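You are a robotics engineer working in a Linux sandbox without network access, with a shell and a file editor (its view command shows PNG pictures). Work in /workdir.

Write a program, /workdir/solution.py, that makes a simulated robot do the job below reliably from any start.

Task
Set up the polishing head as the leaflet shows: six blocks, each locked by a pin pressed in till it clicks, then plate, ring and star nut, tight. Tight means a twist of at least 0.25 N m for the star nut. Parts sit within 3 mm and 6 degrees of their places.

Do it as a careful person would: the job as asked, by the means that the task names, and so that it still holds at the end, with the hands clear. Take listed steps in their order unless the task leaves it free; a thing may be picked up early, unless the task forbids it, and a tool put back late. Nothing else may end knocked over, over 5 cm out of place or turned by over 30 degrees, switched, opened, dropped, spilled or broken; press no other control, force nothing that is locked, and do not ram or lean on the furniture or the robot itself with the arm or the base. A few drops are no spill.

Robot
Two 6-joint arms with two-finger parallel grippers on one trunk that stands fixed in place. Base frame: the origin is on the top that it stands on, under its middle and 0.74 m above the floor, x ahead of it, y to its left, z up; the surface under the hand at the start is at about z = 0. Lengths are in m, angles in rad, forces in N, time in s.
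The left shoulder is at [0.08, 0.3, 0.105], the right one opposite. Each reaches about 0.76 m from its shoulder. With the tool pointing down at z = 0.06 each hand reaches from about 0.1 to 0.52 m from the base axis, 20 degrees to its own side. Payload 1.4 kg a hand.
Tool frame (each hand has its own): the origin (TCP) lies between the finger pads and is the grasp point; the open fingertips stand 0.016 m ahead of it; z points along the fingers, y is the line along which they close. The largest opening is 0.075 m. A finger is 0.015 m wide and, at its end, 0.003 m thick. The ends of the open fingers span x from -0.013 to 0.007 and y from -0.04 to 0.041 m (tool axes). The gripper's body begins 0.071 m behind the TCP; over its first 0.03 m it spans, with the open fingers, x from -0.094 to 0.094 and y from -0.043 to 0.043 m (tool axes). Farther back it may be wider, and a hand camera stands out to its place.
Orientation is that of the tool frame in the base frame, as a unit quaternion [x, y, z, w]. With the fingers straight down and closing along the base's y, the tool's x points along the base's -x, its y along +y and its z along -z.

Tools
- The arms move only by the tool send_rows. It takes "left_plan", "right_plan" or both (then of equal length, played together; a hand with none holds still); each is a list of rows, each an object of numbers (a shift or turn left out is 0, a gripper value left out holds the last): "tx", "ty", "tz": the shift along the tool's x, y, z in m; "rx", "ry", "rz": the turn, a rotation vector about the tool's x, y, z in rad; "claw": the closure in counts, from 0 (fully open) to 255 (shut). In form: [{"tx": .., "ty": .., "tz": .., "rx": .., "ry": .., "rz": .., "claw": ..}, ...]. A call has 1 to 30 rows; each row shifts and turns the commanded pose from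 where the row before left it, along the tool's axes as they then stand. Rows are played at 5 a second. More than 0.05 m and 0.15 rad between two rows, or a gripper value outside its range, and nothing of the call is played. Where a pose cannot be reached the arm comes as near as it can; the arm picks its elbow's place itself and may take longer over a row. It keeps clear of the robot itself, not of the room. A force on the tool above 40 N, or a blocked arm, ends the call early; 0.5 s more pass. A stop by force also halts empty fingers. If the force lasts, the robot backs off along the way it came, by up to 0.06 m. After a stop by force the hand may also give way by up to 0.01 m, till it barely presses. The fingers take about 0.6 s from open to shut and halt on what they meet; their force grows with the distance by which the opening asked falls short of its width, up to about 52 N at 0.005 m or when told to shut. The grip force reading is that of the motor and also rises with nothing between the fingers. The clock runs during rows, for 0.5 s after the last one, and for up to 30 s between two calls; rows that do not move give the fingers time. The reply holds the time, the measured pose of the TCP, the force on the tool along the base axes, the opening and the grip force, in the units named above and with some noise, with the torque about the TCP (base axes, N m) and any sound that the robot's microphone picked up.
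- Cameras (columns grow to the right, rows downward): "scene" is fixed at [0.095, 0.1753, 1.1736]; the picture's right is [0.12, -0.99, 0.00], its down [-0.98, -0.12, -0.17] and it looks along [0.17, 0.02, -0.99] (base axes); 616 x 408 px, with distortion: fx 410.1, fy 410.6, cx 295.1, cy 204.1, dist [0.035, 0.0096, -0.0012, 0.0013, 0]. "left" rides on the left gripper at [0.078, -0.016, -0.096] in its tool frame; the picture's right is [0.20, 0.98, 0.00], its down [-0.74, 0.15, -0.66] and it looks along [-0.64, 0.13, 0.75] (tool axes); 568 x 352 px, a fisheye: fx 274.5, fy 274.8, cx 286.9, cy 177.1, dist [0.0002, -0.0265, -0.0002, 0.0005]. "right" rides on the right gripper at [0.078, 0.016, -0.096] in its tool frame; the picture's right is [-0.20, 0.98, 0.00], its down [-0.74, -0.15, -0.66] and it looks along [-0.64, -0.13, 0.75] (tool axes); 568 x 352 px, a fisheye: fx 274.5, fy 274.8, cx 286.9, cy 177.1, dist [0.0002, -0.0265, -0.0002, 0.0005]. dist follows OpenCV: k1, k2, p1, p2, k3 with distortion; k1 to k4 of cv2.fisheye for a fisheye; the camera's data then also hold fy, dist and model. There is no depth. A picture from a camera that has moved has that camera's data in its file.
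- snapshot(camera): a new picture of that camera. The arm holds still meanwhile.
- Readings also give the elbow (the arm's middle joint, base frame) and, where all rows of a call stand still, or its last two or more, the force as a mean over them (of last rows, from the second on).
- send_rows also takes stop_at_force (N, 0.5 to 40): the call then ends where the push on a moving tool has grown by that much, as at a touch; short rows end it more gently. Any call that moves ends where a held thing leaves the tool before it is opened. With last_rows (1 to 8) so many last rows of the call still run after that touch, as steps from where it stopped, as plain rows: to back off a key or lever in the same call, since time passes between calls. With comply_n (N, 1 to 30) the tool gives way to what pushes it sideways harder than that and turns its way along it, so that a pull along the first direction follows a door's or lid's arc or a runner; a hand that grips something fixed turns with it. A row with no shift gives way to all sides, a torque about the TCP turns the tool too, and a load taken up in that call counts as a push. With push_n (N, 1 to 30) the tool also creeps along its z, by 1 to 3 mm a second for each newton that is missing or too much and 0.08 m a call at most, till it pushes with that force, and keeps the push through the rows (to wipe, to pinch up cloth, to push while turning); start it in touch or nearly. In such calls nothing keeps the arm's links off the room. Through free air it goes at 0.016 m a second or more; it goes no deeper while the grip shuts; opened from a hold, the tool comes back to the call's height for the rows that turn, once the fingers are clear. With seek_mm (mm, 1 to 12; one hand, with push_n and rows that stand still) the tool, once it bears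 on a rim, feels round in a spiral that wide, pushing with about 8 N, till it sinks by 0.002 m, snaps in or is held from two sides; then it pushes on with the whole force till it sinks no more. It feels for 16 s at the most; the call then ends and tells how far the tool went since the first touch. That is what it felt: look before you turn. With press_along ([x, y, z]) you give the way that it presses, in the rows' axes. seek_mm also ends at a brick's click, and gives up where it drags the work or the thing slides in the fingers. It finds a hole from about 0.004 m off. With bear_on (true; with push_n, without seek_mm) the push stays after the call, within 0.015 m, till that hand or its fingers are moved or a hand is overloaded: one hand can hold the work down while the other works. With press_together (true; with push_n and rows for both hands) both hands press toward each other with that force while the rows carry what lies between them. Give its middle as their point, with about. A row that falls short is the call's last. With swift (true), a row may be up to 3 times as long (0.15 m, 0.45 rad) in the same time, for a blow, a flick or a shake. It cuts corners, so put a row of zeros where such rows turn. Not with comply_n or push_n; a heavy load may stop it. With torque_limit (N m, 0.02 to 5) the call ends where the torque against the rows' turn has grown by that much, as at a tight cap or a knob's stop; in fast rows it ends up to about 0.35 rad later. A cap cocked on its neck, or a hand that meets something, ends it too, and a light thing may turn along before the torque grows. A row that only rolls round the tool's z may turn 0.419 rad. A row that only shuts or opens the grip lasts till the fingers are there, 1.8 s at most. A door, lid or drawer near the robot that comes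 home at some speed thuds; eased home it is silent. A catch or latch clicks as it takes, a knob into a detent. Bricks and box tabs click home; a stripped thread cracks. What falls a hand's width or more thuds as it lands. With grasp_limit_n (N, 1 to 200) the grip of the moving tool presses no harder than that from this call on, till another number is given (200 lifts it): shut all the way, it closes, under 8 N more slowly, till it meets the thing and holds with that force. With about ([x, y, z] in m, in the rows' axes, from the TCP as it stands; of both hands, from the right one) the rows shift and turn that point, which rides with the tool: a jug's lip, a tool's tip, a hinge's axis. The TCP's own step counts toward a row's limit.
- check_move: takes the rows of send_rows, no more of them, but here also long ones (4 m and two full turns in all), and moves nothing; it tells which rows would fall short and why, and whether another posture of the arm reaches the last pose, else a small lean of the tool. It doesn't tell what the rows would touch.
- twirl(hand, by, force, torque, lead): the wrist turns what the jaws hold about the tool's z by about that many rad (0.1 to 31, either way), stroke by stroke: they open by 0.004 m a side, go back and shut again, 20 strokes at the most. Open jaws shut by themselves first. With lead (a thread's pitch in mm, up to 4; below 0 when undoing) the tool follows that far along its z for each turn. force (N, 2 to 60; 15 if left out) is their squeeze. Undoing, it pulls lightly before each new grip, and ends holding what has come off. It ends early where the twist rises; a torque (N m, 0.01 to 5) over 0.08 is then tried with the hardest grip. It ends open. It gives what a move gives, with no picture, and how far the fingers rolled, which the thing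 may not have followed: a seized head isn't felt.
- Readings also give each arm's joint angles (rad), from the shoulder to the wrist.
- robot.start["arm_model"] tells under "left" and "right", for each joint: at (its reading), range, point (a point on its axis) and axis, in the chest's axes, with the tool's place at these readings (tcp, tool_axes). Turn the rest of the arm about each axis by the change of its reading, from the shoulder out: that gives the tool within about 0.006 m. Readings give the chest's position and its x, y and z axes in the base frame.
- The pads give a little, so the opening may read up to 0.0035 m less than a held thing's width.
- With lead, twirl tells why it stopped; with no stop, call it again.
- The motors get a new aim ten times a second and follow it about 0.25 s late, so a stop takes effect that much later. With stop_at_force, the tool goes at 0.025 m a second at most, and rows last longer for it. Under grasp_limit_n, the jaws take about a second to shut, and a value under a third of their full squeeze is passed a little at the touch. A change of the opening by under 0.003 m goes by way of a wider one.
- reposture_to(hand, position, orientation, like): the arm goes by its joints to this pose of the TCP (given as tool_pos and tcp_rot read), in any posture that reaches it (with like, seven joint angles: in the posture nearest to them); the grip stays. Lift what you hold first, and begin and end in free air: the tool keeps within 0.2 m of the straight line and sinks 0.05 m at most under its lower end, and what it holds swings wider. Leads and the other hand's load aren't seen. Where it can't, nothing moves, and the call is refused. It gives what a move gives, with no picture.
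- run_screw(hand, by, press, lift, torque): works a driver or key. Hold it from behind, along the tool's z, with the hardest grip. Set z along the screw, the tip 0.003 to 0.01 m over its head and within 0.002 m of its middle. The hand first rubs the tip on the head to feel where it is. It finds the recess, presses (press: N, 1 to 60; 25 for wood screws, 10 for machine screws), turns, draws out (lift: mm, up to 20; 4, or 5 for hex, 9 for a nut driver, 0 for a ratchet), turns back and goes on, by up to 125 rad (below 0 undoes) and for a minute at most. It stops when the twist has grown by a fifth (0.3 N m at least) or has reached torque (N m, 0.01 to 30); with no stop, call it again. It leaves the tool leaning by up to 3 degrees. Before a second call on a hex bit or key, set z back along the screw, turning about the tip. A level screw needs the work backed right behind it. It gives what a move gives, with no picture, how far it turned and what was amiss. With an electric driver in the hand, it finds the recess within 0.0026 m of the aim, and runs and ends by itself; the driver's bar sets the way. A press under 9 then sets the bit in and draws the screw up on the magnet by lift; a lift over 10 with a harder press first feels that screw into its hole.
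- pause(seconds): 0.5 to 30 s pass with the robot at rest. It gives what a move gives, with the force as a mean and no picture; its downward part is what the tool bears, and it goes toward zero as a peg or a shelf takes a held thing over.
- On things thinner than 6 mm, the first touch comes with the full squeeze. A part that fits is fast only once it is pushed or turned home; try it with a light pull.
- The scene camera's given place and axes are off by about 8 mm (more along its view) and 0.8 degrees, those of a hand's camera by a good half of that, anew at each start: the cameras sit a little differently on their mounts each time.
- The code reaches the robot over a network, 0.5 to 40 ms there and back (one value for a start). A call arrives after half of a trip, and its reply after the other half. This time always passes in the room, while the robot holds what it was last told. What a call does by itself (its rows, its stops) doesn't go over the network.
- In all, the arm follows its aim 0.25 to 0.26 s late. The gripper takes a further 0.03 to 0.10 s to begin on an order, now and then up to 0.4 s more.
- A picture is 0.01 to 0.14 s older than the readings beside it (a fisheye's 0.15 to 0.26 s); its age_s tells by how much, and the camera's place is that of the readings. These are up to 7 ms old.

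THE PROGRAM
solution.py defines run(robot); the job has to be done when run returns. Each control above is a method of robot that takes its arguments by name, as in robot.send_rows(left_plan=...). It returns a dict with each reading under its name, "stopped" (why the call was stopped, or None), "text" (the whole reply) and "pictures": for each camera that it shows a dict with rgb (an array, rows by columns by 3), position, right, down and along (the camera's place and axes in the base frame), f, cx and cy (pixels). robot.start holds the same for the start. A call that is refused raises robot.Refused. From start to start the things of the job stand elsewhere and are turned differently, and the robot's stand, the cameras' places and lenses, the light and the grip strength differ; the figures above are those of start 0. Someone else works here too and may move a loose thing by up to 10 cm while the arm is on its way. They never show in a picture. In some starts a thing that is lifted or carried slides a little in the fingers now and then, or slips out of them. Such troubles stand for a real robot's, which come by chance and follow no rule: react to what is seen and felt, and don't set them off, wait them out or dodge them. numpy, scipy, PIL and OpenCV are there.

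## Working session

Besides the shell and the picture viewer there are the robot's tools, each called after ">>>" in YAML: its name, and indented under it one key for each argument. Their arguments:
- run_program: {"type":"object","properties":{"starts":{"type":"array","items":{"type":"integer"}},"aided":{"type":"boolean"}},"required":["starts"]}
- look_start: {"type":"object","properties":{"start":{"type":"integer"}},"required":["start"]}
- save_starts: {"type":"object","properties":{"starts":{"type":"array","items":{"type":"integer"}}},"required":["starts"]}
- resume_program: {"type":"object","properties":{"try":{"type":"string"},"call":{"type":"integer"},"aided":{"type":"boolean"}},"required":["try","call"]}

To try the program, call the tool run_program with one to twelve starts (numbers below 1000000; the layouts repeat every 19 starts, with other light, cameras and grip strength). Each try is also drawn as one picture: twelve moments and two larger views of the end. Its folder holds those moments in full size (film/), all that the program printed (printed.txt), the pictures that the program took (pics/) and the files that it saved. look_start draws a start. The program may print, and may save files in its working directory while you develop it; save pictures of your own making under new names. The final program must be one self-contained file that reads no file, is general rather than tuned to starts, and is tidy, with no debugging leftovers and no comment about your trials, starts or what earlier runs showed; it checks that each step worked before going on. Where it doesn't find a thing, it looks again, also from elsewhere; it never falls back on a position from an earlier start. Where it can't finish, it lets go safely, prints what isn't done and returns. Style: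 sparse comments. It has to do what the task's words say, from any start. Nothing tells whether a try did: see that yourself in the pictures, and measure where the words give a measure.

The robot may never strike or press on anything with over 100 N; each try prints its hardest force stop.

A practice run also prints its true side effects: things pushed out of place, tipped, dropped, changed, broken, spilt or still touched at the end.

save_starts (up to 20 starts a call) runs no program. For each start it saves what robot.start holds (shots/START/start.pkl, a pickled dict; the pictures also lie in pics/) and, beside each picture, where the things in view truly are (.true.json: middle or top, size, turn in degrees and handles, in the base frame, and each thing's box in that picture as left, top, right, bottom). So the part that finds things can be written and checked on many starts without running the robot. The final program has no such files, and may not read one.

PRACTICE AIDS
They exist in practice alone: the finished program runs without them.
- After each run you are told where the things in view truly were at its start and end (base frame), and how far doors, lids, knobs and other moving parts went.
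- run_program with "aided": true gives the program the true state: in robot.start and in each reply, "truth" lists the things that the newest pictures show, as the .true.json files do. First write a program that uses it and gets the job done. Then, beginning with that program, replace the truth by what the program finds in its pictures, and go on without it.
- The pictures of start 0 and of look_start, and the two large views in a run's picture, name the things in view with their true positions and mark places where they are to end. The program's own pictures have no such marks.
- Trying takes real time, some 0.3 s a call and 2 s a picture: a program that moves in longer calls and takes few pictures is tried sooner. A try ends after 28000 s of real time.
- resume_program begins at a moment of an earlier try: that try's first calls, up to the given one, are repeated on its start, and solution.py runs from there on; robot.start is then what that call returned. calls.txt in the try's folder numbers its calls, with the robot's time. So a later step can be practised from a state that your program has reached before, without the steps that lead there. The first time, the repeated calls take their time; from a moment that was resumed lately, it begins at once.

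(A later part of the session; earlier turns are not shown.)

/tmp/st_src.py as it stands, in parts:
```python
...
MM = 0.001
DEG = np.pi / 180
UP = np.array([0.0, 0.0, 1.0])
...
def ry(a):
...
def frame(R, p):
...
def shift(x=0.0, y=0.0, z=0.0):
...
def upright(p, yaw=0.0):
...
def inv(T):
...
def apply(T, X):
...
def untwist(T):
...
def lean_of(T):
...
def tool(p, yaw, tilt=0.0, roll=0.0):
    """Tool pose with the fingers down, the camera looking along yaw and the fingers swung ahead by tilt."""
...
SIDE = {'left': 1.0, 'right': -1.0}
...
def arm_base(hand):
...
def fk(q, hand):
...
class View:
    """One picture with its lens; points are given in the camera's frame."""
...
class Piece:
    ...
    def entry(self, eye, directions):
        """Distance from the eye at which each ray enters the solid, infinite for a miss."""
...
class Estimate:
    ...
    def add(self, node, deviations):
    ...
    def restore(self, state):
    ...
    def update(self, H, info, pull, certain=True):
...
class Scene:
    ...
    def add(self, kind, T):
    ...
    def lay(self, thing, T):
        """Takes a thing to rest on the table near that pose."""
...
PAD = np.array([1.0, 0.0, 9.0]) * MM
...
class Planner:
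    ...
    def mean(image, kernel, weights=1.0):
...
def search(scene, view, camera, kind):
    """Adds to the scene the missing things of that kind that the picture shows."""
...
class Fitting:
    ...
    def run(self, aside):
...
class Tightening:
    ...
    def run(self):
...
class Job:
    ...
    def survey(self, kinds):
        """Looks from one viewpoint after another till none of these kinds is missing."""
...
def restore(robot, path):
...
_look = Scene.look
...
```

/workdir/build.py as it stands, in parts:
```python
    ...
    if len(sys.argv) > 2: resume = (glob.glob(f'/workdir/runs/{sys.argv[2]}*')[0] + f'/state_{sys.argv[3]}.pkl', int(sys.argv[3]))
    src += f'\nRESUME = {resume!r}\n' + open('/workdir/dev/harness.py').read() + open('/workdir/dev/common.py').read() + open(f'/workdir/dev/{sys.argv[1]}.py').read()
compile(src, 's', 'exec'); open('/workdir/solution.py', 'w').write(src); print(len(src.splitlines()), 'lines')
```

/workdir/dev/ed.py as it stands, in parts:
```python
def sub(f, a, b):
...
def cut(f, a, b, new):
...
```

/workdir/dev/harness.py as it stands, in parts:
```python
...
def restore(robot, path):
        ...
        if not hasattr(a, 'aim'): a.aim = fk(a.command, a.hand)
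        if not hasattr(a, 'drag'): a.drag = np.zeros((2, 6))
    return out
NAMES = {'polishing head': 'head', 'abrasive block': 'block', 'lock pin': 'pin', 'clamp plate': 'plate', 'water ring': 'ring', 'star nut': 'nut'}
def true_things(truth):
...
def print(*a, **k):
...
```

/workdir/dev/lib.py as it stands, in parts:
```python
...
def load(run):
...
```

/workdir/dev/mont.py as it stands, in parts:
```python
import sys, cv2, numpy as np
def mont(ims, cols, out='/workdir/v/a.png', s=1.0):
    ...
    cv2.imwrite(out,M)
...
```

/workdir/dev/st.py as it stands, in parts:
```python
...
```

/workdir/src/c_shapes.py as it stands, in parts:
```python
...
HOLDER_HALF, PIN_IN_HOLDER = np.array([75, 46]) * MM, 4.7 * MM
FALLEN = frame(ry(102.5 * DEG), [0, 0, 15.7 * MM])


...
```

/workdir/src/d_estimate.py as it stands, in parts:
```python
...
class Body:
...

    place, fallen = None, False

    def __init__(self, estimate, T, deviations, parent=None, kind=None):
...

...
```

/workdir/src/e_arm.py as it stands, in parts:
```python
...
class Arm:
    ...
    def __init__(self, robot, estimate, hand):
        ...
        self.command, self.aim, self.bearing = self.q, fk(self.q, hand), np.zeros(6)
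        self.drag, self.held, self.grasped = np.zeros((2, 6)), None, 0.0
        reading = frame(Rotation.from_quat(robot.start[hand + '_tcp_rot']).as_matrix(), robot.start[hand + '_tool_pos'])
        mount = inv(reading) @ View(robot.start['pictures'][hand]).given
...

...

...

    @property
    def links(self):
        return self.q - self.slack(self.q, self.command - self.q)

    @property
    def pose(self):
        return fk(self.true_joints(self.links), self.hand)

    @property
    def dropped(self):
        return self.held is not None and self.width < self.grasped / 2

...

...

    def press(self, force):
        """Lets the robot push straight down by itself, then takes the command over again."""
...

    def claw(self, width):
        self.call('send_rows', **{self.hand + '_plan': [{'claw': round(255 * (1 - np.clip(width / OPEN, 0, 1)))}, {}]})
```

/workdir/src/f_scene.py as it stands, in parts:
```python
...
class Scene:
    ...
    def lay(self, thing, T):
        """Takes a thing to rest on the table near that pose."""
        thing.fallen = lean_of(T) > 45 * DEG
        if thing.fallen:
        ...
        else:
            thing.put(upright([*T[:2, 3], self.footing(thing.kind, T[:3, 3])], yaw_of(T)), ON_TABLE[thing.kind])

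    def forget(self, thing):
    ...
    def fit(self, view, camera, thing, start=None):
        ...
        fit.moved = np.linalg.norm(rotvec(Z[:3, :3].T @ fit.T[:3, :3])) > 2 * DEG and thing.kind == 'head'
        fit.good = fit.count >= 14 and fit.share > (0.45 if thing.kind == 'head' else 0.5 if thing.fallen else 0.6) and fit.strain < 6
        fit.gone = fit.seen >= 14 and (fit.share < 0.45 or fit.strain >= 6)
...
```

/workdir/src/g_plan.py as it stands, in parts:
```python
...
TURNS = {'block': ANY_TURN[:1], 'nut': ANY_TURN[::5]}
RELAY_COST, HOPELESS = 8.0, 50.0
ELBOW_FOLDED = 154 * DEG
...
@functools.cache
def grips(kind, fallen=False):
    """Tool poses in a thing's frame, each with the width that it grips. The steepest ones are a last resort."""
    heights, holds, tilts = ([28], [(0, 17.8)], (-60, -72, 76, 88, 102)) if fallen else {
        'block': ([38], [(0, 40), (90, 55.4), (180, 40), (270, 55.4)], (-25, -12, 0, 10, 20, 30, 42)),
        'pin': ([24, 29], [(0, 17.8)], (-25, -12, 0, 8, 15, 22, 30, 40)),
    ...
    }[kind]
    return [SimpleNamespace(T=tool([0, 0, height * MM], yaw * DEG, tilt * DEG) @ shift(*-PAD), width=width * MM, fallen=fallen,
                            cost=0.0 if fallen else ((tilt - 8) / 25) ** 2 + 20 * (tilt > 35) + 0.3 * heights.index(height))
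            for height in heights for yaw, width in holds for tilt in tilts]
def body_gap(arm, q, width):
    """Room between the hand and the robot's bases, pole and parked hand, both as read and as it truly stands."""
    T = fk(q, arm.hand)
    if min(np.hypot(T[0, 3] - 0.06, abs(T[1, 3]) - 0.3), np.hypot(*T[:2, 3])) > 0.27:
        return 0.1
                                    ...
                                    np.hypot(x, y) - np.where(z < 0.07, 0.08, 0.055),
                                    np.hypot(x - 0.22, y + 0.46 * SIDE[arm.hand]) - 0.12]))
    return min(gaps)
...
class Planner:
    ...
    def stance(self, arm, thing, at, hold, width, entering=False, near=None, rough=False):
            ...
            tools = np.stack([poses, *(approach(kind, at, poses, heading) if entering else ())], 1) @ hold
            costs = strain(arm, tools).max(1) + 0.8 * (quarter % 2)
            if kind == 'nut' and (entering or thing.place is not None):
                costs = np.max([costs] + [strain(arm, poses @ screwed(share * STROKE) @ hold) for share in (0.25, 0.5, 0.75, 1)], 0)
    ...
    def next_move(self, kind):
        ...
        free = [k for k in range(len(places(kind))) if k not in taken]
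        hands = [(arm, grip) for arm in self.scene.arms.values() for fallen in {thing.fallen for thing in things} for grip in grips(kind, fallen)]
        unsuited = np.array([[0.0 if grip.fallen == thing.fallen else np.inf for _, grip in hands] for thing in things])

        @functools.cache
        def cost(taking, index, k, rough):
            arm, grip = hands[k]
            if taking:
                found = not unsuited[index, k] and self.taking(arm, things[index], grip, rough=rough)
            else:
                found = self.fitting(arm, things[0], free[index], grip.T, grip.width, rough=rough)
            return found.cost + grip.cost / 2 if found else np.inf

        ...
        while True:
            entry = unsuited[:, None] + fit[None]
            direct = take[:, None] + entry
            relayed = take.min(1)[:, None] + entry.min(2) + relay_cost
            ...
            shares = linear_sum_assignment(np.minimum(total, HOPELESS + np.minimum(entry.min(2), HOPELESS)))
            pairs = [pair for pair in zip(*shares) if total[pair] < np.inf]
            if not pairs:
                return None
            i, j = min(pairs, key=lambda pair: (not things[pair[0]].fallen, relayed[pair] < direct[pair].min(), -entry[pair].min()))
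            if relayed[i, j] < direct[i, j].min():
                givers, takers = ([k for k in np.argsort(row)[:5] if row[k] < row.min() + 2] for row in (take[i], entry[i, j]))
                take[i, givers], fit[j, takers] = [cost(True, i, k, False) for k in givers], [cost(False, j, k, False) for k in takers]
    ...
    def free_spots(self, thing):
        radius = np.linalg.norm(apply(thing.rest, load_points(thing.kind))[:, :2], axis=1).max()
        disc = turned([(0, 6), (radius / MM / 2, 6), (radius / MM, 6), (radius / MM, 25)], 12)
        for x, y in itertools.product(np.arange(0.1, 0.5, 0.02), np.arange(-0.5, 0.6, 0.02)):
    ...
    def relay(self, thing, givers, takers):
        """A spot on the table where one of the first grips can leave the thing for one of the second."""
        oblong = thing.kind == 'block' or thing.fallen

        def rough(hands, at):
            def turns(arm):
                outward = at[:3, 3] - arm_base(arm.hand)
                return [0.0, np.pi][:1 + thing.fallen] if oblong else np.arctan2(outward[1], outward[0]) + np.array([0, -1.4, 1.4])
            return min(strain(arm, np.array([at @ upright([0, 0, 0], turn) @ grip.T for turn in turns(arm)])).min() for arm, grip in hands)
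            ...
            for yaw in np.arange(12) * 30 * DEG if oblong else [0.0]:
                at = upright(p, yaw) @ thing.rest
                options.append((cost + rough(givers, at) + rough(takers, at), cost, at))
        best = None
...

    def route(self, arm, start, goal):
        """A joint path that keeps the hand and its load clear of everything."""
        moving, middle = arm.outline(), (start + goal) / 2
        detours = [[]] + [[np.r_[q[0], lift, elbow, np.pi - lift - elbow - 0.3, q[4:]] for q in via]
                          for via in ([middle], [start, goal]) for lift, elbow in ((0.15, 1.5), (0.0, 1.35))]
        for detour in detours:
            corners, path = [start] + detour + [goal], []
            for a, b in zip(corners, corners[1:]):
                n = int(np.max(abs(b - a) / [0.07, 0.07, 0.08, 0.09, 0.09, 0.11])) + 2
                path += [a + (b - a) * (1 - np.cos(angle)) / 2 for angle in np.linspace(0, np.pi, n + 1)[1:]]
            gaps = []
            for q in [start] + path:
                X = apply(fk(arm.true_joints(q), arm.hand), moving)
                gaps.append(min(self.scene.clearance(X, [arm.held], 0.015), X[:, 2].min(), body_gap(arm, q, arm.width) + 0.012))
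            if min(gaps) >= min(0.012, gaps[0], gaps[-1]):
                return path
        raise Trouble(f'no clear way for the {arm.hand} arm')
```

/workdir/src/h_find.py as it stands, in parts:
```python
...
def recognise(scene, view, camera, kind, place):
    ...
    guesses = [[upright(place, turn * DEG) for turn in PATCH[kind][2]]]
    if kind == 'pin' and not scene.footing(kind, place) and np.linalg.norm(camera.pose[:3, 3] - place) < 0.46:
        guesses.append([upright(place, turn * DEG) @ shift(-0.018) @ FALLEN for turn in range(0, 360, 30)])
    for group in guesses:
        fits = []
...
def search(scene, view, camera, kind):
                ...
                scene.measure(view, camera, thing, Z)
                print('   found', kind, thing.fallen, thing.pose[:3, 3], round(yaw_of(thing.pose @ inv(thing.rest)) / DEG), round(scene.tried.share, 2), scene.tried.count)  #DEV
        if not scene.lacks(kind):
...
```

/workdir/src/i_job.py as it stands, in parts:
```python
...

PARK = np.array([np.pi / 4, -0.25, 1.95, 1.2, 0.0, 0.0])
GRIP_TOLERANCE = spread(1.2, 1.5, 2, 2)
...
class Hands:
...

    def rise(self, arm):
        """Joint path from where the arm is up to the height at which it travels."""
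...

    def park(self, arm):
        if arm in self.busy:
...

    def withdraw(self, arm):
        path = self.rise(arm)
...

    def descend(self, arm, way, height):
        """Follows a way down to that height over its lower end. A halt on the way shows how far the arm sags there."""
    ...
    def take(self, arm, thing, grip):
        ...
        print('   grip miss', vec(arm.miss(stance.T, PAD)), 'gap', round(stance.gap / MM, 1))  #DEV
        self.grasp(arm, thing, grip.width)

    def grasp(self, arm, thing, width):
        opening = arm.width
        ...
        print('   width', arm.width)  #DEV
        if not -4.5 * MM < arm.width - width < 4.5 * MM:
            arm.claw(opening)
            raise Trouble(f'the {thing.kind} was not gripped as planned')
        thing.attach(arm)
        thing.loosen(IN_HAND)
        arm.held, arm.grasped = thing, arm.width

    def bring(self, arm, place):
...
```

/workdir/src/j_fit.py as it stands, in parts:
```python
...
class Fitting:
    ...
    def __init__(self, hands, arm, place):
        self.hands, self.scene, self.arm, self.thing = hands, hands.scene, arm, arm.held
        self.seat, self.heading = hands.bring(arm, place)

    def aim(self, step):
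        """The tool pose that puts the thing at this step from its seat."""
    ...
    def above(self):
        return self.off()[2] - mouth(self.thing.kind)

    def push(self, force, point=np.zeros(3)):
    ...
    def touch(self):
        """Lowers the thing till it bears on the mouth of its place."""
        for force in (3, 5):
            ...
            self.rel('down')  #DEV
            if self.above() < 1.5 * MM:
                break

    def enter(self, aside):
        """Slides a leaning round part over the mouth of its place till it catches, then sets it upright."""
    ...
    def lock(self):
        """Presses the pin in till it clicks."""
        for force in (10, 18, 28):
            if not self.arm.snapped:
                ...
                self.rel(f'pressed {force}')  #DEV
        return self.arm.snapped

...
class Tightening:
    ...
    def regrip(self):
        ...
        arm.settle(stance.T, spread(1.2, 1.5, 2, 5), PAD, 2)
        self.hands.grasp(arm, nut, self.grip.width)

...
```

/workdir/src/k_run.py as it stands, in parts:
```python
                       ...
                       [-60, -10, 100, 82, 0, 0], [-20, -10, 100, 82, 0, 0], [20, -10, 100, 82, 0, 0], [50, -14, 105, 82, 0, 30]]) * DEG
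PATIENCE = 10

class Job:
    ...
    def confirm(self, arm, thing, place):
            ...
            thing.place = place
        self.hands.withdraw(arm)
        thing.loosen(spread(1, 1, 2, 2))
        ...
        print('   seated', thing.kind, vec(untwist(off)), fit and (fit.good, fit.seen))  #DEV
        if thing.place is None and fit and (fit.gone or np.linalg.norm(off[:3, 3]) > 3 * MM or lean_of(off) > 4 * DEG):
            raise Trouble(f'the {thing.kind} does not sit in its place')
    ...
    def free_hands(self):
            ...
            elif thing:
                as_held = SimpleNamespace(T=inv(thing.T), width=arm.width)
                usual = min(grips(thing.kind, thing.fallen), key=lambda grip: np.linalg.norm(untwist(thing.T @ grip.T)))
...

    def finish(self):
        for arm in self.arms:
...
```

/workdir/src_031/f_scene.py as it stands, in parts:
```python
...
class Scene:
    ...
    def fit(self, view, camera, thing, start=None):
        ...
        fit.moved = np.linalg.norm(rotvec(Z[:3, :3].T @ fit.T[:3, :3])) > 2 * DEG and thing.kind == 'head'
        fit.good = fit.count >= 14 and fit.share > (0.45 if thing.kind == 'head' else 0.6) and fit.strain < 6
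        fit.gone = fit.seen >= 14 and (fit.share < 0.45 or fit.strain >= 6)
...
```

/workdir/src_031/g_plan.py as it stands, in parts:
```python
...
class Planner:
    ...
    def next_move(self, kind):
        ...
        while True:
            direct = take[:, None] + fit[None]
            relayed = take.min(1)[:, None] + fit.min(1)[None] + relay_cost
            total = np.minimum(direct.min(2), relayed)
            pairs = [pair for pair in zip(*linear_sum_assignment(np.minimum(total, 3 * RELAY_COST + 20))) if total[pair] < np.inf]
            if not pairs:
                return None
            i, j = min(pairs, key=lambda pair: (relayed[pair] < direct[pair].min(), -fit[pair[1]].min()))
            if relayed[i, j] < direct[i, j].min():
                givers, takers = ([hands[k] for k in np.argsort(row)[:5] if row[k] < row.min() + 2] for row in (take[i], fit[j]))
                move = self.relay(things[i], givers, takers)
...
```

```bash
cd /workdir && cp -r src src_035 && cat > /tmp/e3.py <<'EOF'
exec(open('/workdir/dev/ed.py').read())
# rests
sub('src/c_shapes.py', "FALLEN = frame(ry(102.5 * DEG), [0, 0, 15.7 * MM])\n", """# On the table a pin stands on its peg, leans on peg and flange, or lies on flange and knob.
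STANDING, LEANING, LYING = np.eye(4), frame(ry(42.2 * DEG), [0, 0, 2.35 * MM]), frame(ry(102.5 * DEG), [0, 0, 15.7 * MM])
""")
sub('src/d_estimate.py', "    place, fallen = None, False\n", "    place, rest = None, STANDING\n")
cut('src/d_estimate.py', "    @property\n    def rest(self):", "    @property\n    def pose(self):", '''    @property
    def fallen(self):
        return lean_of(self.rest) > 20 * DEG

    @property
    def lying(self):
        return lean_of(self.rest) > 70 * DEG

''')
cut('src/f_scene.py', "        thing.fallen = lean_of(T) > 45 * DEG", "        else:\n            thing.put(upright([*T[:2, 3], self.footing", '''        rests = [STANDING, LEANING, LYING] if thing.kind == 'pin' else [STANDING]
        thing.rest = min(rests, key=lambda rest: abs(lean_of(rest) - lean_of(T)))
        if thing.fallen:
            thing.put(upright([*T[:2, 3], 0], np.arctan2(T[1, 2], T[0, 2])) @ thing.rest, ON_TABLE['fallen'])
''')
sub('src/f_scene.py', "(0.45 if thing.kind == 'head' else 0.5 if thing.fallen else 0.6)", "(0.45 if thing.kind == 'head' else 0.6)")
cut('src/h_find.py', "    if kind == 'pin' and not scene.footing(kind, place)", "    for group in guesses:", '''    in_reach = min(np.linalg.norm((place - arm_base(hand))[:2]) for hand in SIDE) < 0.53
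    if kind == 'pin' and in_reach and not scene.footing(kind, place) and np.linalg.norm(camera.pose[:3, 3] - place) < 0.46:
        guesses.append([upright(place, turn * DEG) @ shift(-0.018 * rest[0, 2]) @ rest
                        for rest in (LEANING, LYING) for turn in range(0, 360, 30)])
''')
sub('src/h_find.py', "print('   found', kind, thing.fallen,", "print('   found', kind, round(lean_of(thing.rest) / DEG),")
# planner
cut('src/g_plan.py', "def grips(kind, fallen=False):", "        'block': ([38]", '''def grips(kind, lying=False):
    """Tool poses in a thing's frame, each with the width that it grips. The steepest ones are a last resort."""
    heights, holds, tilts = ([28], [(0, 17.8)], (-60, -72, 76, 88)) if lying else {
''')
sub('src/g_plan.py', "width=width * MM, fallen=fallen,\n                            cost=0.0 if fallen else", "width=width * MM, lying=lying,\n                            cost=0.0 if lying else")
sub('src/g_plan.py', '''"""Room between the hand and the robot's bases, pole and parked hand, both as read and as it truly stands."""''', '''"""Room between the hand and the robot's bases, pole and parked arm, both as read and as it truly stands."""''')
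sub('src/g_plan.py', "np.hypot(x - 0.22, y + 0.46 * SIDE[arm.hand]) - 0.12]))", "np.hypot(x - 0.095, y + 0.32 * SIDE[arm.hand]) - 0.1 + np.maximum(0.16 - z, 0)]))")
sub('src/g_plan.py', "np.hypot(*T[:2, 3])) > 0.27:", "np.hypot(*T[:2, 3])) > 0.31:")
sub('src/g_plan.py', "costs = strain(arm, tools).max(1) + 0.8 * (quarter % 2)\n", "costs = strain(arm, tools).max(1) + 0.8 * (quarter % 2) + 8 * tools[:, 0, 2, 1] ** 2\n")
cut('src/g_plan.py', "        hands = [(arm, grip) for arm in self.scene.arms.values() for fallen", "            return found.cost + grip.cost / 2", '''        hands = [(arm, grip) for arm in self.scene.arms.values()
                 for lying in {False} | {thing.lying for thing in things} for grip in grips(kind, lying)]

        @functools.cache
        def cost(taking, index, k, rough):
            arm, grip = hands[k]
            if taking:
                found = grip.lying == things[index].lying and self.taking(arm, things[index], grip, rough=rough)
            else:
                found = not grip.lying and self.fitting(arm, things[0], free[index], grip.T, grip.width, rough=rough)
''')
cut('src/g_plan.py', "            entry = unsuited[:, None] + fit[None]\n", "            pairs = [", '''            direct = take[:, None] + fit
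            relayed = take.min(1)[:, None] + fit.min(1) + relay_cost
            total = np.minimum(direct.min(2), relayed)
            shares = linear_sum_assignment(np.minimum(total, HOPELESS + np.minimum(fit.min(1), HOPELESS)))
''')
sub('src/g_plan.py', "-entry[pair].min()))", "-fit[pair[1]].min()))")
sub('src/g_plan.py', "for row in (take[i], entry[i, j]))", "for row in (take[i], fit[j]))")
sub('src/g_plan.py', "        radius = np.linalg.norm(apply(thing.rest, load_points(thing.kind))[:, :2], axis=1).max()\n", "        radius = np.linalg.norm(apply(SET_DOWN.get(thing.kind, STANDING), load_points(thing.kind))[:, :2], axis=1).max()\n")
sub('src/g_plan.py', "        oblong = thing.kind == 'block' or thing.fallen\n", "        oblong = thing.kind in SET_DOWN\n")
sub('src/g_plan.py', "[0.0, np.pi][:1 + thing.fallen] if oblong", "[0.0, np.pi][:1 + (thing.kind == 'pin')] if oblong")
sub('src/g_plan.py', "at = upright(p, yaw) @ thing.rest\n", "at = upright(p, yaw) @ SET_DOWN.get(thing.kind, STANDING)\n")
sub('src/g_plan.py', "RELAY_COST, HOPELESS", "SET_DOWN = {'block': STANDING, 'pin': LEANING}\nRELAY_COST, HOPELESS")
cut('src/g_plan.py', "    def route(self, arm, start, goal):", None, '''    def route(self, arm, start, goal):
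        """A joint path that keeps the hand and its load clear of everything: direct, higher up, or by way of the front."""
        def gap(q):
            X = apply(fk(arm.true_joints(q), arm.hand), moving)
            return min(self.scene.clearance(X, [arm.held], 0.015), X[:, 2].min(), body_gap(arm, q, arm.width) + 0.012)

        moving = arm.outline()
        least = min(0.012, gap(start), gap(goal)) - 1e-6
        for pan in (np.pi, 0.8, 0.4):
            ends = [np.r_[np.clip(q[0], -pan, pan), q[1:]] for q in (start, goal)]
            detours = [[]] + [[np.r_[q[0], lift, elbow, np.pi - lift - elbow - 0.3, q[4:]] for q in via]
                              for via in ([sum(ends) / 2], ends) for lift, elbow in ((0.15, 1.5), (0.0, 1.35))]
            for detour in detours:
                corners, path = [start, ends[0], *detour, ends[1], goal], []
                for a, b in zip(corners, corners[1:]):
                    n = int(np.max(abs(b - a) / [0.07, 0.07, 0.08, 0.09, 0.09, 0.11])) + 2 * (a != b).any()
                    path += [a + (b - a) * (1 - np.cos(angle)) / 2 for angle in np.linspace(0, np.pi, n + 1)[1:]]
                if all(gap(q) >= least for q in path):
                    return path or [goal]
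        raise Trouble(f'no clear way for the {arm.hand} arm')
''')
# handling
sub('src/i_job.py', "PARK = np.array([np.pi / 4, -0.25, 1.95, 1.2, 0.0, 0.0])", "PARK = np.array([30, 8, 60, 80, 0, 0]) * DEG")
cut('src/i_job.py', "    def rise(self, arm):", "    def park(self, arm):", '''    def rise(self, arm, straight):
        """Joint path up to the height at which the hand travels: straight if it can be, else by the shoulder alone."""
        lowest = apply(arm.pose, arm.outline())[:, 2].min()
        if lowest > TRAVEL_HEIGHT - 0.01:
            return []
        for upright_for in (0.02, 0.008, -1.0) if straight else ():
            way = ladder(arm, arm.pose, arm.width, TRAVEL_HEIGHT - lowest, upright_for)
            if way:
                return [arm.joints_for(T) for T in way[1:]]
        return list(np.linspace(arm.q, arm.q - 0.3 * SHOULDER, 8)[1:])

    def go(self, arm, goal=None, straight=True):
        """Lifts the hand clear and, with a goal, takes it to these joint angles."""
        path = self.rise(arm, straight)
        if goal is not None:
            path += path[-1:] + self.planner.route(arm, path[-1] if path else arm.q, goal)
        try:
            if path:
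                arm.follow(path, check=True)
        except Blocked:
            if not straight:
                raise
            self.go(arm, goal, False)

''')
cut('src/i_job.py', "    def withdraw(self, arm):", "    def descend(", "")
sub('src/k_run.py', "self.hands.withdraw(arm)", "self.hands.go(arm)")
sub('src/i_job.py', "        self.grasp(arm, thing, grip.width)\n", "        self.grasp(arm, thing, grip)\n")
sub('src/j_fit.py', "self.hands.grasp(arm, nut, self.grip.width)", "self.hands.grasp(arm, nut, self.grip)")
sub('src/i_job.py', "def grasp(self, arm, thing, width):", "def grasp(self, arm, thing, grip):")
sub('src/i_job.py', "arm.width - width < 4.5 * MM", "arm.width - grip.width < 4.5 * MM")
sub('src/i_job.py', """        thing.attach(arm)
        thing.loosen(IN_HAND)
        arm.held, arm.grasped = thing, arm.width
""", """        arm.held, arm.grip, arm.found_at, thing.rest = thing, grip, thing.pose, STANDING
        thing.attach(arm)
        thing.loosen(IN_HAND)
""")
sub('src/e_arm.py', "        self.drag, self.held, self.grasped = np.zeros((2, 6)), None, 0.0\n", "        self.drag, self.held, self.grip, self.found_at = np.zeros((2, 6)), None, None, None\n")
sub('src/e_arm.py', "self.width < self.grasped / 2", "self.width < self.grip.width / 2")
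cut('src/e_arm.py', "    def press(self, force):", "    def claw(", "")
cut('src/k_run.py', "                as_held = SimpleNamespace(", "    def finish(self):", '''                hold = min(TURNS.get(thing.kind, ANY_TURN) @ inv(thing.T), key=lambda T: np.linalg.norm(untwist(inv(T) @ arm.grip.T)))
                easiest = min(grips(thing.kind), key=lambda grip: grip.cost)
                move = self.planner.relay(thing, [(arm, SimpleNamespace(T=hold, width=arm.width))], [(arm, easiest)])
                self.hands.set_down(arm, move.spot if move else arm.found_at)

''')
sub('src/k_run.py', "np.linalg.norm(off[:3, 3]) > 3 * MM or", "np.linalg.norm(off[:3, 3]) > (3 if thing.kind == 'block' else 5) * MM or")
sub('src/k_run.py', "PATIENCE = 10", "PATIENCE = 16")
# fitting
sub('src/j_fit.py', "        self.seat, self.heading = hands.bring(arm, place)\n", "        self.seat, self.heading = hands.bring(arm, place)\n        self.rim = 0.0\n")
sub('src/j_fit.py', "        return self.off()[2] - mouth(self.thing.kind)\n", "        return self.off()[2] - mouth(self.thing.kind) - self.rim\n")
sub('src/j_fit.py', '''            if self.above() < 1.5 * MM:
                break
''', '''            if self.above() < 1.5 * MM:
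                break
        self.rim = np.clip(self.above(), 0, 2.5 * MM)
''')
sub('src/j_fit.py', '''"""Lowers the thing till it bears on the mouth of its place."""''', '''"""Lowers the thing till it bears on the mouth of its place, and notes how high that was felt."""''')
cut('src/j_fit.py', "        for force in (10, 18, 28):", "        return self.arm.snapped", '''        for force in (15, 21, 27):
            if not self.arm.snapped:
                self.arm.glide(self.aim(shift(*self.off()[:2])), 0.0012, self.push(-force * UP))
                self.rel(f'pressed {force} {self.arm.force}')  #DEV
''')
sub('src/j_fit.py', "self.rel(f'pressed {force} {self.arm.force}')", "self.rel(f'pressed {force} f{self.arm.force[2]:.0f}')")
sub('dev/harness.py', "        if not hasattr(a, 'drag')", "        if not hasattr(a, 'grip'): a.grip = a.held and min(grips(a.held.kind), key=lambda g: g.cost); a.found_at = None\n        if not hasattr(a, 'drag')")
sub('dev/harness.py', "    return out\nNAMES", "    for t in hs.scene.things:\n        if vars(t).pop('fallen', False): t.rest = LYING\n    return out\nNAMES")
EOF
python3 /tmp/e3.py && python3 build.py x20 && cat dev/plansim.py dev/d5.py
```

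```text
1965 lines
from lib import *
class Rb: pass
RESUME=None; exec(open('harness.py').read()); print=_print
LAY=pickle.load(open('lay2.pkl','rb'))
rng=np.random.default_rng(int(os.environ.get('SEED',0)))
for i in map(int,sys.argv[1:]):
    rb=Rb(); rb.start=pickle.load(open(f'../shots/{i}/start.pkl','rb'))
    sc=Scene(rb); pl=Planner(sc)
    for a in sc.arms.values(): a.errors[:6]=rng.normal(size=6)*1.5*DEG
    for kind,T,t in true_things(LAY[i]): sc.add(kind,T if t.get('tilt',0)<45 else upright([.12,-.212,0],12*DEG)@FALLEN)
    for t in LAY[i]:
        if 'holder' in t['name']: sc.add('holder',upright([*t['centre'][:2],0],t['yaw']*DEG))
    if os.environ.get('TOPPLE'):
        t=[t for t in sc.things if t.kind=='pin' and t.T[2,3]<.002]
        if t: sc.lay(t[0],upright(t[0].T[:3,3],rng.uniform(0,6.3))@FALLEN)
    t0=time.time(); out=[]
    if 'KINDS' in os.environ:
        for k,b in enumerate([t for t in sc.things if t.kind=='block']): b.put(places('block')[k],ON_TABLE['block'],sc.head); b.place=k
    for kind in os.environ.get('KINDS','block pin plate ring nut').split():
        for step in range(14):
            if not any(t.kind==kind and t.place is None for t in sc.things): break
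            m=pl.next_move(kind)
            if m is None: out.append(f'**{kind} STUCK**'); break
            tilt=round(np.degrees(lean_of(m.grip.T@frame(DOWN,[0,0,0]))))
            if m.spot is not None: sc.lay(m.thing,m.spot); out.append(f'{kind[:2]}{m.arm.hand[0].upper()}{tilt}>relay({m.spot[0,3]:.2f},{m.spot[1,3]:.2f})')
            else:
                f=pl.fitting(m.arm,m.thing,m.place,m.grip.T,m.grip.width)
                m.thing.put(places(kind)[m.place],ON_TABLE[kind],sc.head); m.thing.place=m.place; out.append(f'{kind[:2]}{m.arm.hand[0].upper()}{tilt}:{f.cost:.1f}/{f.gap*1000:.0f}')
    print(i,f'{time.time()-t0:.0f}s',*out,flush=True)
from d1 import *
rb,out,tr=setup(2); sc=Scene(rb); sc.add('head',tr[0][1]); ims=[]
for o in out:
    if o[0]=='head': sc.look(*at(sc,o))
for i,o in enumerate(out):
    if o[0]!='survey': continue
    a,v=at(sc,o); sc.look(a,v); X=apply(inv(a.camera.pose),[[0.136,-0.209,0.012]])
    if i in(6,8,9,21):
        sc.probe.kind='pin'; fits=[]
        p=min(hints(sc,v,a.camera,'pin'),key=lambda p:np.linalg.norm(p-[.136,-.209,0]))
        for T in [upright(p, turn * DEG) @ shift(-0.018) @ FALLEN for turn in range(0, 360, 30)]:
            sc.lay(sc.probe,T); sc.probe.loosen(spread(0,1.5,.5,0)); fits.append(sc.fit(v,a.camera,sc.probe))
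        f=max(fits,key=lambda f:f.good*f.count*f.share); print([(x.count,x.seen) for x in fits])
        u=v.project(X)[0].astype(int); im=np.pad(v.rgb,((25,25),(25,25),(0,0)))[u[1]:u[1]+50,u[0]:u[0]+50]
        im=cv2.resize(im[...,::-1].astype(np.uint8),None,fx=7,fy=7,interpolation=cv2.INTER_CUBIC)
        good=np.zeros(len(f.found),bool); good[np.flatnonzero(f.found)[abs(f.r)<.9]]=True
        for q,g,fo in zip(v.project(apply(f.T,f.samples.X)),good,f.found): cv2.circle(im,tuple(((q-u+25.5)*7).astype(int).tolist()),2,(0,255,0) if g else (255,0,255) if fo else (0,0,255),-1)
        ims.append(im)
cv2.imwrite('../v/a.png',np.hstack(ims[:7]))
```

```bash
cd /workdir/dev && sed -i 's/12\*DEG)@FALLEN/12*DEG)@LYING/; s/rng.uniform(0,6.3))@FALLEN/rng.uniform(0,6.3))@(LYING if os.environ["TOPPLE"]=="1" else LEANING)/' plansim.py && (KINDS=pin timeout 570 python3 plansim.py 2 0 4 6 12 13 14 17 > o1.txt 2>&1 &  KINDS=pin TOPPLE=1 timeout 570 python3 plansim.py 0 1 4 6 12 14 16 17 18 > o2.txt 2>&1; wait); cat o1.txt o2.txt
```

```text
2 75s piR8:1.6/6 piR0:1.4/5 piR22:3.7/4 piR8:0.8/8 piR0:2.3/5 piR88>relay(0.22,0.18) piL0:0.9/9
0 53s piR30:3.8/1 piL15:2.4/7 piR12:1.0/8 piL15:0.9/7 piL8:0.8/10 piL0:0.5/9
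4 38s piL22:3.5/4 piL15:2.8/7 piL30:3.1/3 piR12:1.3/8 piR30:1.1/5 piL15:1.1/7
6 34s piR12:1.7/8 piR0:2.3/5 piR30:1.1/5 piL15:1.1/7 piL15:0.7/7
12 37s piL15:2.7/6 piR12:1.7/8 piL30:1.8/5 piL0:0.9/9 piL15:0.7/7 piR30:0.8/5
13 25s piL0:1.6/9 piL0:0.9/9 piL15:0.7/7 piL15:0.6/7 piL0:0.5/9 piL8:0.5/8
14 37s piL12:5.6/1 piL15:1.5/7 piR12:1.2/6 piL8:0.7/10 piL15:0.7/7 piL15:0.6/7
17 38s piR25:2.6/4 piL15:2.3/7 piL15:0.8/7 piL8:0.6/10 piL15:0.7/7 piL0:0.5/9
0 75s piR76>relay(0.32,-0.12) piL12:2.3/4 piL15:2.4/7 piR12:1.1/8 piL15:0.8/7 piL8:0.8/10 piL0:0.5/9
1 54s piL15:2.7/7 piR12:1.4/8 piL15:1.1/7 piL8:0.8/10 piL0:0.5/9 **pin STUCK**
4 46s piR76>relay(0.20,-0.02) piL0:0.6/9 piL22:3.5/4 piL15:2.7/7 piL30:1.9/5 piR12:1.2/8 piL8:1.0/10
6 53s piL60>relay(0.36,0.32) piL12:0.6/8 piR12:1.4/8 piR12:1.2/6 piL15:0.7/7 piL8:0.7/8
12 47s piR76>relay(0.20,-0.02) piL12:1.1/6 piL15:2.6/6 piR12:2.0/8 piL12:0.7/8 piL15:0.7/7 piR30:0.8/5
14 37s piL15:1.1/7 piR12:1.1/6 piL8:0.6/10 piL15:0.6/7 piL15:0.6/7 **pin STUCK**
16 50s piR88>relay(0.36,0.20) piL0:0.9/9 piR15:2.7/6 piR12:1.3/6 piR8:1.2/6 piR15:0.8/7 piR0:0.6/9
17 50s piR60>relay(0.30,-0.46) piR25:2.7/4 piL15:2.3/7 piL8:0.6/10 piR12:1.1/6 piL8:0.7/10 piL15:0.7/7
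18 63s piR76>relay(0.16,0.02) piL12:2.6/4 piL15:2.6/6 piL15:0.9/7 piL15:0.8/7 piL15:1.0/7 piL0:0.5/9
```

```bash
cd /workdir/dev && cat > p12.py <<'EOF'
from lib import *
class Rb: pass
RESUME=None; exec(open('harness.py').read()); print=_print
LAY=pickle.load(open('lay2.pkl','rb')); rb=Rb(); rb.start=pickle.load(open(f'../shots/0/start.pkl','rb'))
sc=Scene(rb); pl=Planner(sc); sc.add('head',upright([.35,.15,0])); pin=sc.add('pin',upright([.2,-.2,0])@LYING)
tilts=(-60,-72,-88,-102,-116,64,76,88,102,116)
G=[SimpleNamespace(T=tool([0,0,28*MM],0,t*DEG)@shift(*-PAD),width=.0178) for t in tilts]
rng=np.random.default_rng(1); R=[]
for k in range(70):
    p=[rng.uniform(.06,.2),rng.uniform(-.2,0),0]
    if np.hypot(*p[:2])<.1 or np.hypot(p[0]-.06,p[1]+.3)<.13: continue
    sc.lay(pin,upright(p,rng.uniform(0,6.3))@LYING)
    R.append([any(pl.taking(a,pin,g,rough=True) for a in sc.arms.values()) for g in G])
R=np.array(R); print(len(R),dict(zip(tilts,R.mean(0).round(2))),'any',R.any(1).mean(),'now',R[:,[0,1,6,7]].any(1).mean(),'+102',R[:,[0,1,6,7,8]].any(1).mean(),'+-88',R[:,[0,1,2,6,7]].any(1).mean(),'both',R[:,[0,1,2,6,7,8]].any(1).mean())
for t,g in zip(tilts,G):
    n=0
    for x,y in ((.3,-.15),(.4,-.15),(.35,-.3),(.25,-.3),(.45,-.3)):
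        n+=sum(bool(pl.taking(sc.arms['right'],pin,g,upright([x,y,0],a)@LEANING,rough=True)) for a in np.arange(12)*30*DEG)
    print(t,n,end=' | ')
EOF
timeout 500 python3 p12.py
```

```text
62 {-60: np.float64(0.32), -72: np.float64(0.48), -88: np.float64(0.69), -102: np.float64(0.74), -116: np.float64(0.68), 64: np.float64(0.35), 76: np.float64(0.45), 88: np.float64(0.52), 102: np.float64(0.65), 116: np.float64(0.71)} any 0.8064516129032258 now 0.5645161290322581 +102 0.6612903225806451 +-88 0.7096774193548387 both 0.7419354838709677
-60 57 | -72 53 | -88 29 | -102 0 | -116 0 | 64 47 | 76 43 | 88 35 | 102 0 | 116 0 | 
```

```bash
cd /workdir && sed -i 's/(-60, -72, 76, 88)) if lying/(-88, -72, -60, 64, 76, 88)) if lying/' src/g_plan.py && cat > /tmp/a.py <<'EOF'
exec(open('/workdir/dev/st.py').read())
def test(run,cp,calls,near):
    L=pickle.load(open(f'/workdir/runs/{run}/log.pkl','rb'))
    for n in calls:
        job=state(run,cp); sc=job.scene; h=L[n][1]['camera']; arm=sc.arms[h]
        r=next(L[k][2] for k in range(n,0,-1) if 'left_tool_pos' in L[k][2]); arm.read(r); arm.command=arm.q
        for t in list(sc.things):
            if t.kind=='pin' and np.linalg.norm(t.pose[:2,3]-near)<.07: sc.things.remove(t)
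        p=L[n][2]['pictures'][h]; v=View({**p,'rgb':cv2.imdecode(p['rgb'],-1)}); _look(sc,arm,v)
        print(run,n,'dist %.2f'%np.linalg.norm(arm.camera.pose[:3,3]-[*near,0]),end=' '); t0=time.time(); k=len(sc.things); search(sc,v,arm.camera,'pin'); print('' if len(sc.things)>k else 'none',round(time.time()-t0,1))
test('035_start0',333,[319,322,327,330,333,336,341,364,371,376,381,384,387,404,411,426],[.31,-.15])
EOF
timeout 550 python3 /tmp/a.py | tr '\n' ' ' | sed 's/035_start/\n/g'
```

```text
0 319 dist 0.29    found pin 42 [ 0.3  -0.16  0.  ] -6 0.89 25  1.5 
0 322 dist 0.34    found pin 42 [ 0.3  -0.16  0.  ] -5 0.95 20  1.2 
0 327 dist 0.35    found pin 42 [ 0.3  -0.16  0.  ] -5 0.85 22  1.4 
0 330 dist 0.31    found pin 42 [ 0.3  -0.16  0.  ] -6 0.84 26  1.3 
0 333 dist 0.22    found pin 42 [ 0.3  -0.16  0.  ] -5 1.0 42  1.7 
0 336 dist 0.22    found pin 42 [ 0.3  -0.16  0.  ] -5 0.98 41  2.2 
0 341 dist 0.15    found pin 42 [ 0.3  -0.16  0.  ] -5 1.0 64  1.8 
0 364 dist 0.24    found pin 42 [ 0.32 -0.14  0.  ] 121 0.97 34  1.6 
0 371 dist 0.23    found pin 42 [ 0.32 -0.14  0.  ] 120 1.0 38  1.8 
0 376 dist 0.35 none 0.2 
0 381 dist 0.35    found pin 42 [ 0.32 -0.14  0.  ] 123 0.96 25  1.4 
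0 384 dist 0.20    found pin 42 [ 0.32 -0.14  0.  ] 121 0.94 32  1.9 
0 387 dist 0.23    found pin 42 [ 0.32 -0.14  0.  ] 121 1.0 38  1.9 
0 404 dist 0.23    found pin 42 [ 0.32 -0.14  0.  ] 115 0.94 34  1.8 
0 411 dist 0.23    found pin 42 [ 0.32 -0.14  0.  ] 121 1.0 40  1.5 
0 426 dist 0.22    found pin 42 [ 0.32 -0.14  0.  ] 121 0.93 39  1.6 
```

```bash
cd /workdir && cat > dev/x23.py <<'EOF'
def main(robot):
    global LAST_STAGE
    job=restore(robot, RESUME[0]); job.hands.busy.update(job.arms); job.survey(['pin']); job.stage=2; LAST_STAGE=3
    job.run()
QUIET = True
EOF
python3 build.py x23 031_start2 283
```

```text
1967 lines
```

>>> resume_program:
  try: "runs/031_start2"
  call: 283

```text
start 2: the program ran to its end; ended at 913 s after 276 calls; force stops 0; side effects: none; picture: runs/036_start2/film.png
truly, at the start (base frame, m): polishing head middle [0.294, -0.006, 0.04], turned -93.0 degrees; abrasive block middle [0.219, 0.2, 0.029], turned -149.0 degrees; abrasive block middle [0.278, 0.308, 0.029], turned -24.0 degrees; abrasive block middle [0.174, 0.428, 0.029], turned 172.0 degrees; abrasive block middle [0.38, 0.204, 0.029], turned 155.0 degrees; abrasive block middle [0.418, 0.323, 0.029], turned 32.0 degrees; abrasive block middle [0.472, 0.441, 0.029], turned -31.0 degrees; clamp plate middle [0.437, -0.229, 0.008], turned -94.0 degrees; water ring middle [0.461, -0.373, 0.006], turned -133.0 degrees; lock pin middle [0.26, -0.255, 0.021], turned -77.0 degrees; lock pin middle [0.312, -0.243, 0.021], turned -77.0 degrees; lock pin middle [0.325, -0.295, 0.021], turned -77.0 degrees; lock pin middle [0.338, -0.348, 0.021], turned -77.0 degrees; star nut middle [0.299, -0.466, 0.008], turned 101.0 degrees; pin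 holder middle [0.299, -0.302, 0.007], turned -77.0 degrees; leaflet middle [0.622, 0.05, 0.133], turned -94.0 degrees
truly, at the end (base frame, m): polishing head middle [0.294, -0.006, 0.04], turned -93.0 degrees; abrasive block middle [0.299, 0.075, 0.061], turned 87.0 degrees; abrasive block middle [0.29, -0.087, 0.061], turned -93.0 degrees; abrasive block middle [0.366, 0.031, 0.061], turned 27.0 degrees; abrasive block middle [0.226, 0.038, 0.061], turned 147.0 degrees; abrasive block middle [0.363, -0.05, 0.061], turned -33.0 degrees; abrasive block middle [0.222, -0.043, 0.061], turned -153.0 degrees; clamp plate middle [0.437, -0.229, 0.008], turned -94.0 degrees; water ring middle [0.461, -0.373, 0.006], turned -133.0 degrees; lock pin middle [0.178, -0.065, 0.05], turned 94.0 degrees; lock pin middle [0.301, 0.124, 0.05], turned 176.0 degrees; lock pin middle [0.185, 0.065, 0.05], turned 69.0 degrees; lock pin middle [0.409, 0.053, 0.05], turned -38.0 degrees; star nut middle [0.299, -0.466, 0.008], turned 101.0 degrees; pin holder middle [0.299, -0.302, 0.007], turned -77.0 degrees
Not done: fitting the clamp plate, fitting the water ring, fitting the star nut, tightening the star nut.
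END calls 559 sim 913.1 real 998 waiting 893
```

```bash
cd /workdir && grep -v '\] look' runs/036_start2/notes.txt | grep -E "MOVE|found|lowered|pressed|seated|heard|two" | cut -c1-110
```

```text
   found pin 102 [ 0.13 -0.22  0.02] 20 0.71 17
MOVE pin 306 491.9 [ 0.34 -0.36  0.  ] right 0 tilt 22 0.0178
     lowered 548.7 [ 0.3  0.7 -5.2  0.3  0.  -0. ]
  [337] send_rows: heard: snap
     pressed 15 f20 551.0 [ 0.3  3.8 -6.2  1.   0.  -0. ]
   seated pin [ 0.8 -0.3 -0.9 -0.  -0.1 12. ] (False, 9)
MOVE pin 342 555.3 [ 0.32 -0.25  0.  ] right 5 tilt 8 0.0178
     lowered 604.6 [ 1.3  0.1 -4.4  0.3 -0.1 -0.2]
  [370] send_rows: heard: snap
     pressed 15 f20 607.3 [ 1.5  2.6 -6.3  0.6 -0.4 -0.1]
   seated pin [  0.4   0.   -0.5  -0.2   1.4 -24.2] (True, 22)
MOVE pin 375 611.7 [ 0.2  -0.22  0.  ] right 4 tilt 12 0.0178
     lowered 664.4 [ 0.7  0.2 -5.   0.2 -0.1  0.2]
  [406] send_rows: heard: snap
     pressed 15 f18 667.0 [ 1.6  1.6 -8.   0.3  0.  -0. ]
   seated pin [ 0.7  0.5 -1.1 -0.9 -0.2  0.1] (True, 29)
MOVE pin 411 671.4 [ 0.13 -0.22  0.02] right None tilt 88 0.0178
MOVE pin 438 719.5 [0.2  0.16 0.  ] left 1 tilt 0 0.0178
     lowered 773.9 [ 0.5 -0.  -4.6  0.1 -0.1  0.1]
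  [472] send_rows: heard: snap
     pressed 15 f20 776.3 [ 0.5 -2.4 -6.3 -0.7 -0.1  0. ]
   seated pin [  0.8  -0.2  -0.9  -0.1  -0.  -11.8] (True, 21)
MOVE pin 477 780.8 [ 0.27 -0.26  0.01] right 3 tilt 0 0.0178
     lowered 839.0 [ 1.6 -0.2 -4.9 -0.9  0.1  0. ]
  [512] send_rows: heard: snap
     pressed 15 f16 841.4 [ 1.5 -1.3 -7.4 -0.3  0.3  0.1]
   seated pin [  1.2  -0.5  -0.5   2.    2.5 -35.3] (True, 29)
MOVE pin 517 845.9 [ 0.33 -0.31  0.  ] right 2 tilt 8 0.0178
   two orders [np.int64(278), np.int64(278)]
   two orders [318, 318]
   two orders [np.int64(303), np.int64(307)]
   two orders [np.int64(311), np.int64(317)]
     lowered 896.2 [ 1.9 -0.7 -5.3 -0.3 -0.3 -0.3]
  [550] send_rows: heard: snap
     pressed 15 f19 898.8 [ 3.7 -1.5 -8.1 -0.4 -0.2  0. ]
   seated pin [ 1.8 -1.1 -1.5 -0.4 -0.4 -0.1] (True, 20)
```

```bash
cd /workdir && ls && wc -l src/*.py && python3 build.py x20 && wc -l solution.py && ls runs | tail -30
```

```text
build.py
dev
pics
runs
shots
solution.py
src
src_031
src_035
start0
v
  162 src/a_geometry.py
  202 src/b_vision.py
  101 src/c_shapes.py
   95 src/d_estimate.py
  225 src/e_arm.py
  179 src/f_scene.py
  282 src/g_plan.py
  125 src/h_find.py
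  153 src/i_job.py
  181 src/j_fit.py
  171 src/k_run.py
 1876 total
1965 lines
1965 solution.py
030_start5
030_start7
030_start9
031_start0
031_start1
031_start10
031_start11
031_start2
031_start3
031_start4
031_start5
031_start6
031_start7
031_start8
031_start9
033_start14
034_start2
035_start0
035_start1
035_start12
035_start13
035_start14
035_start15
035_start16
035_start17
035_start18
035_start2
035_start4
035_start6
036_start2
```

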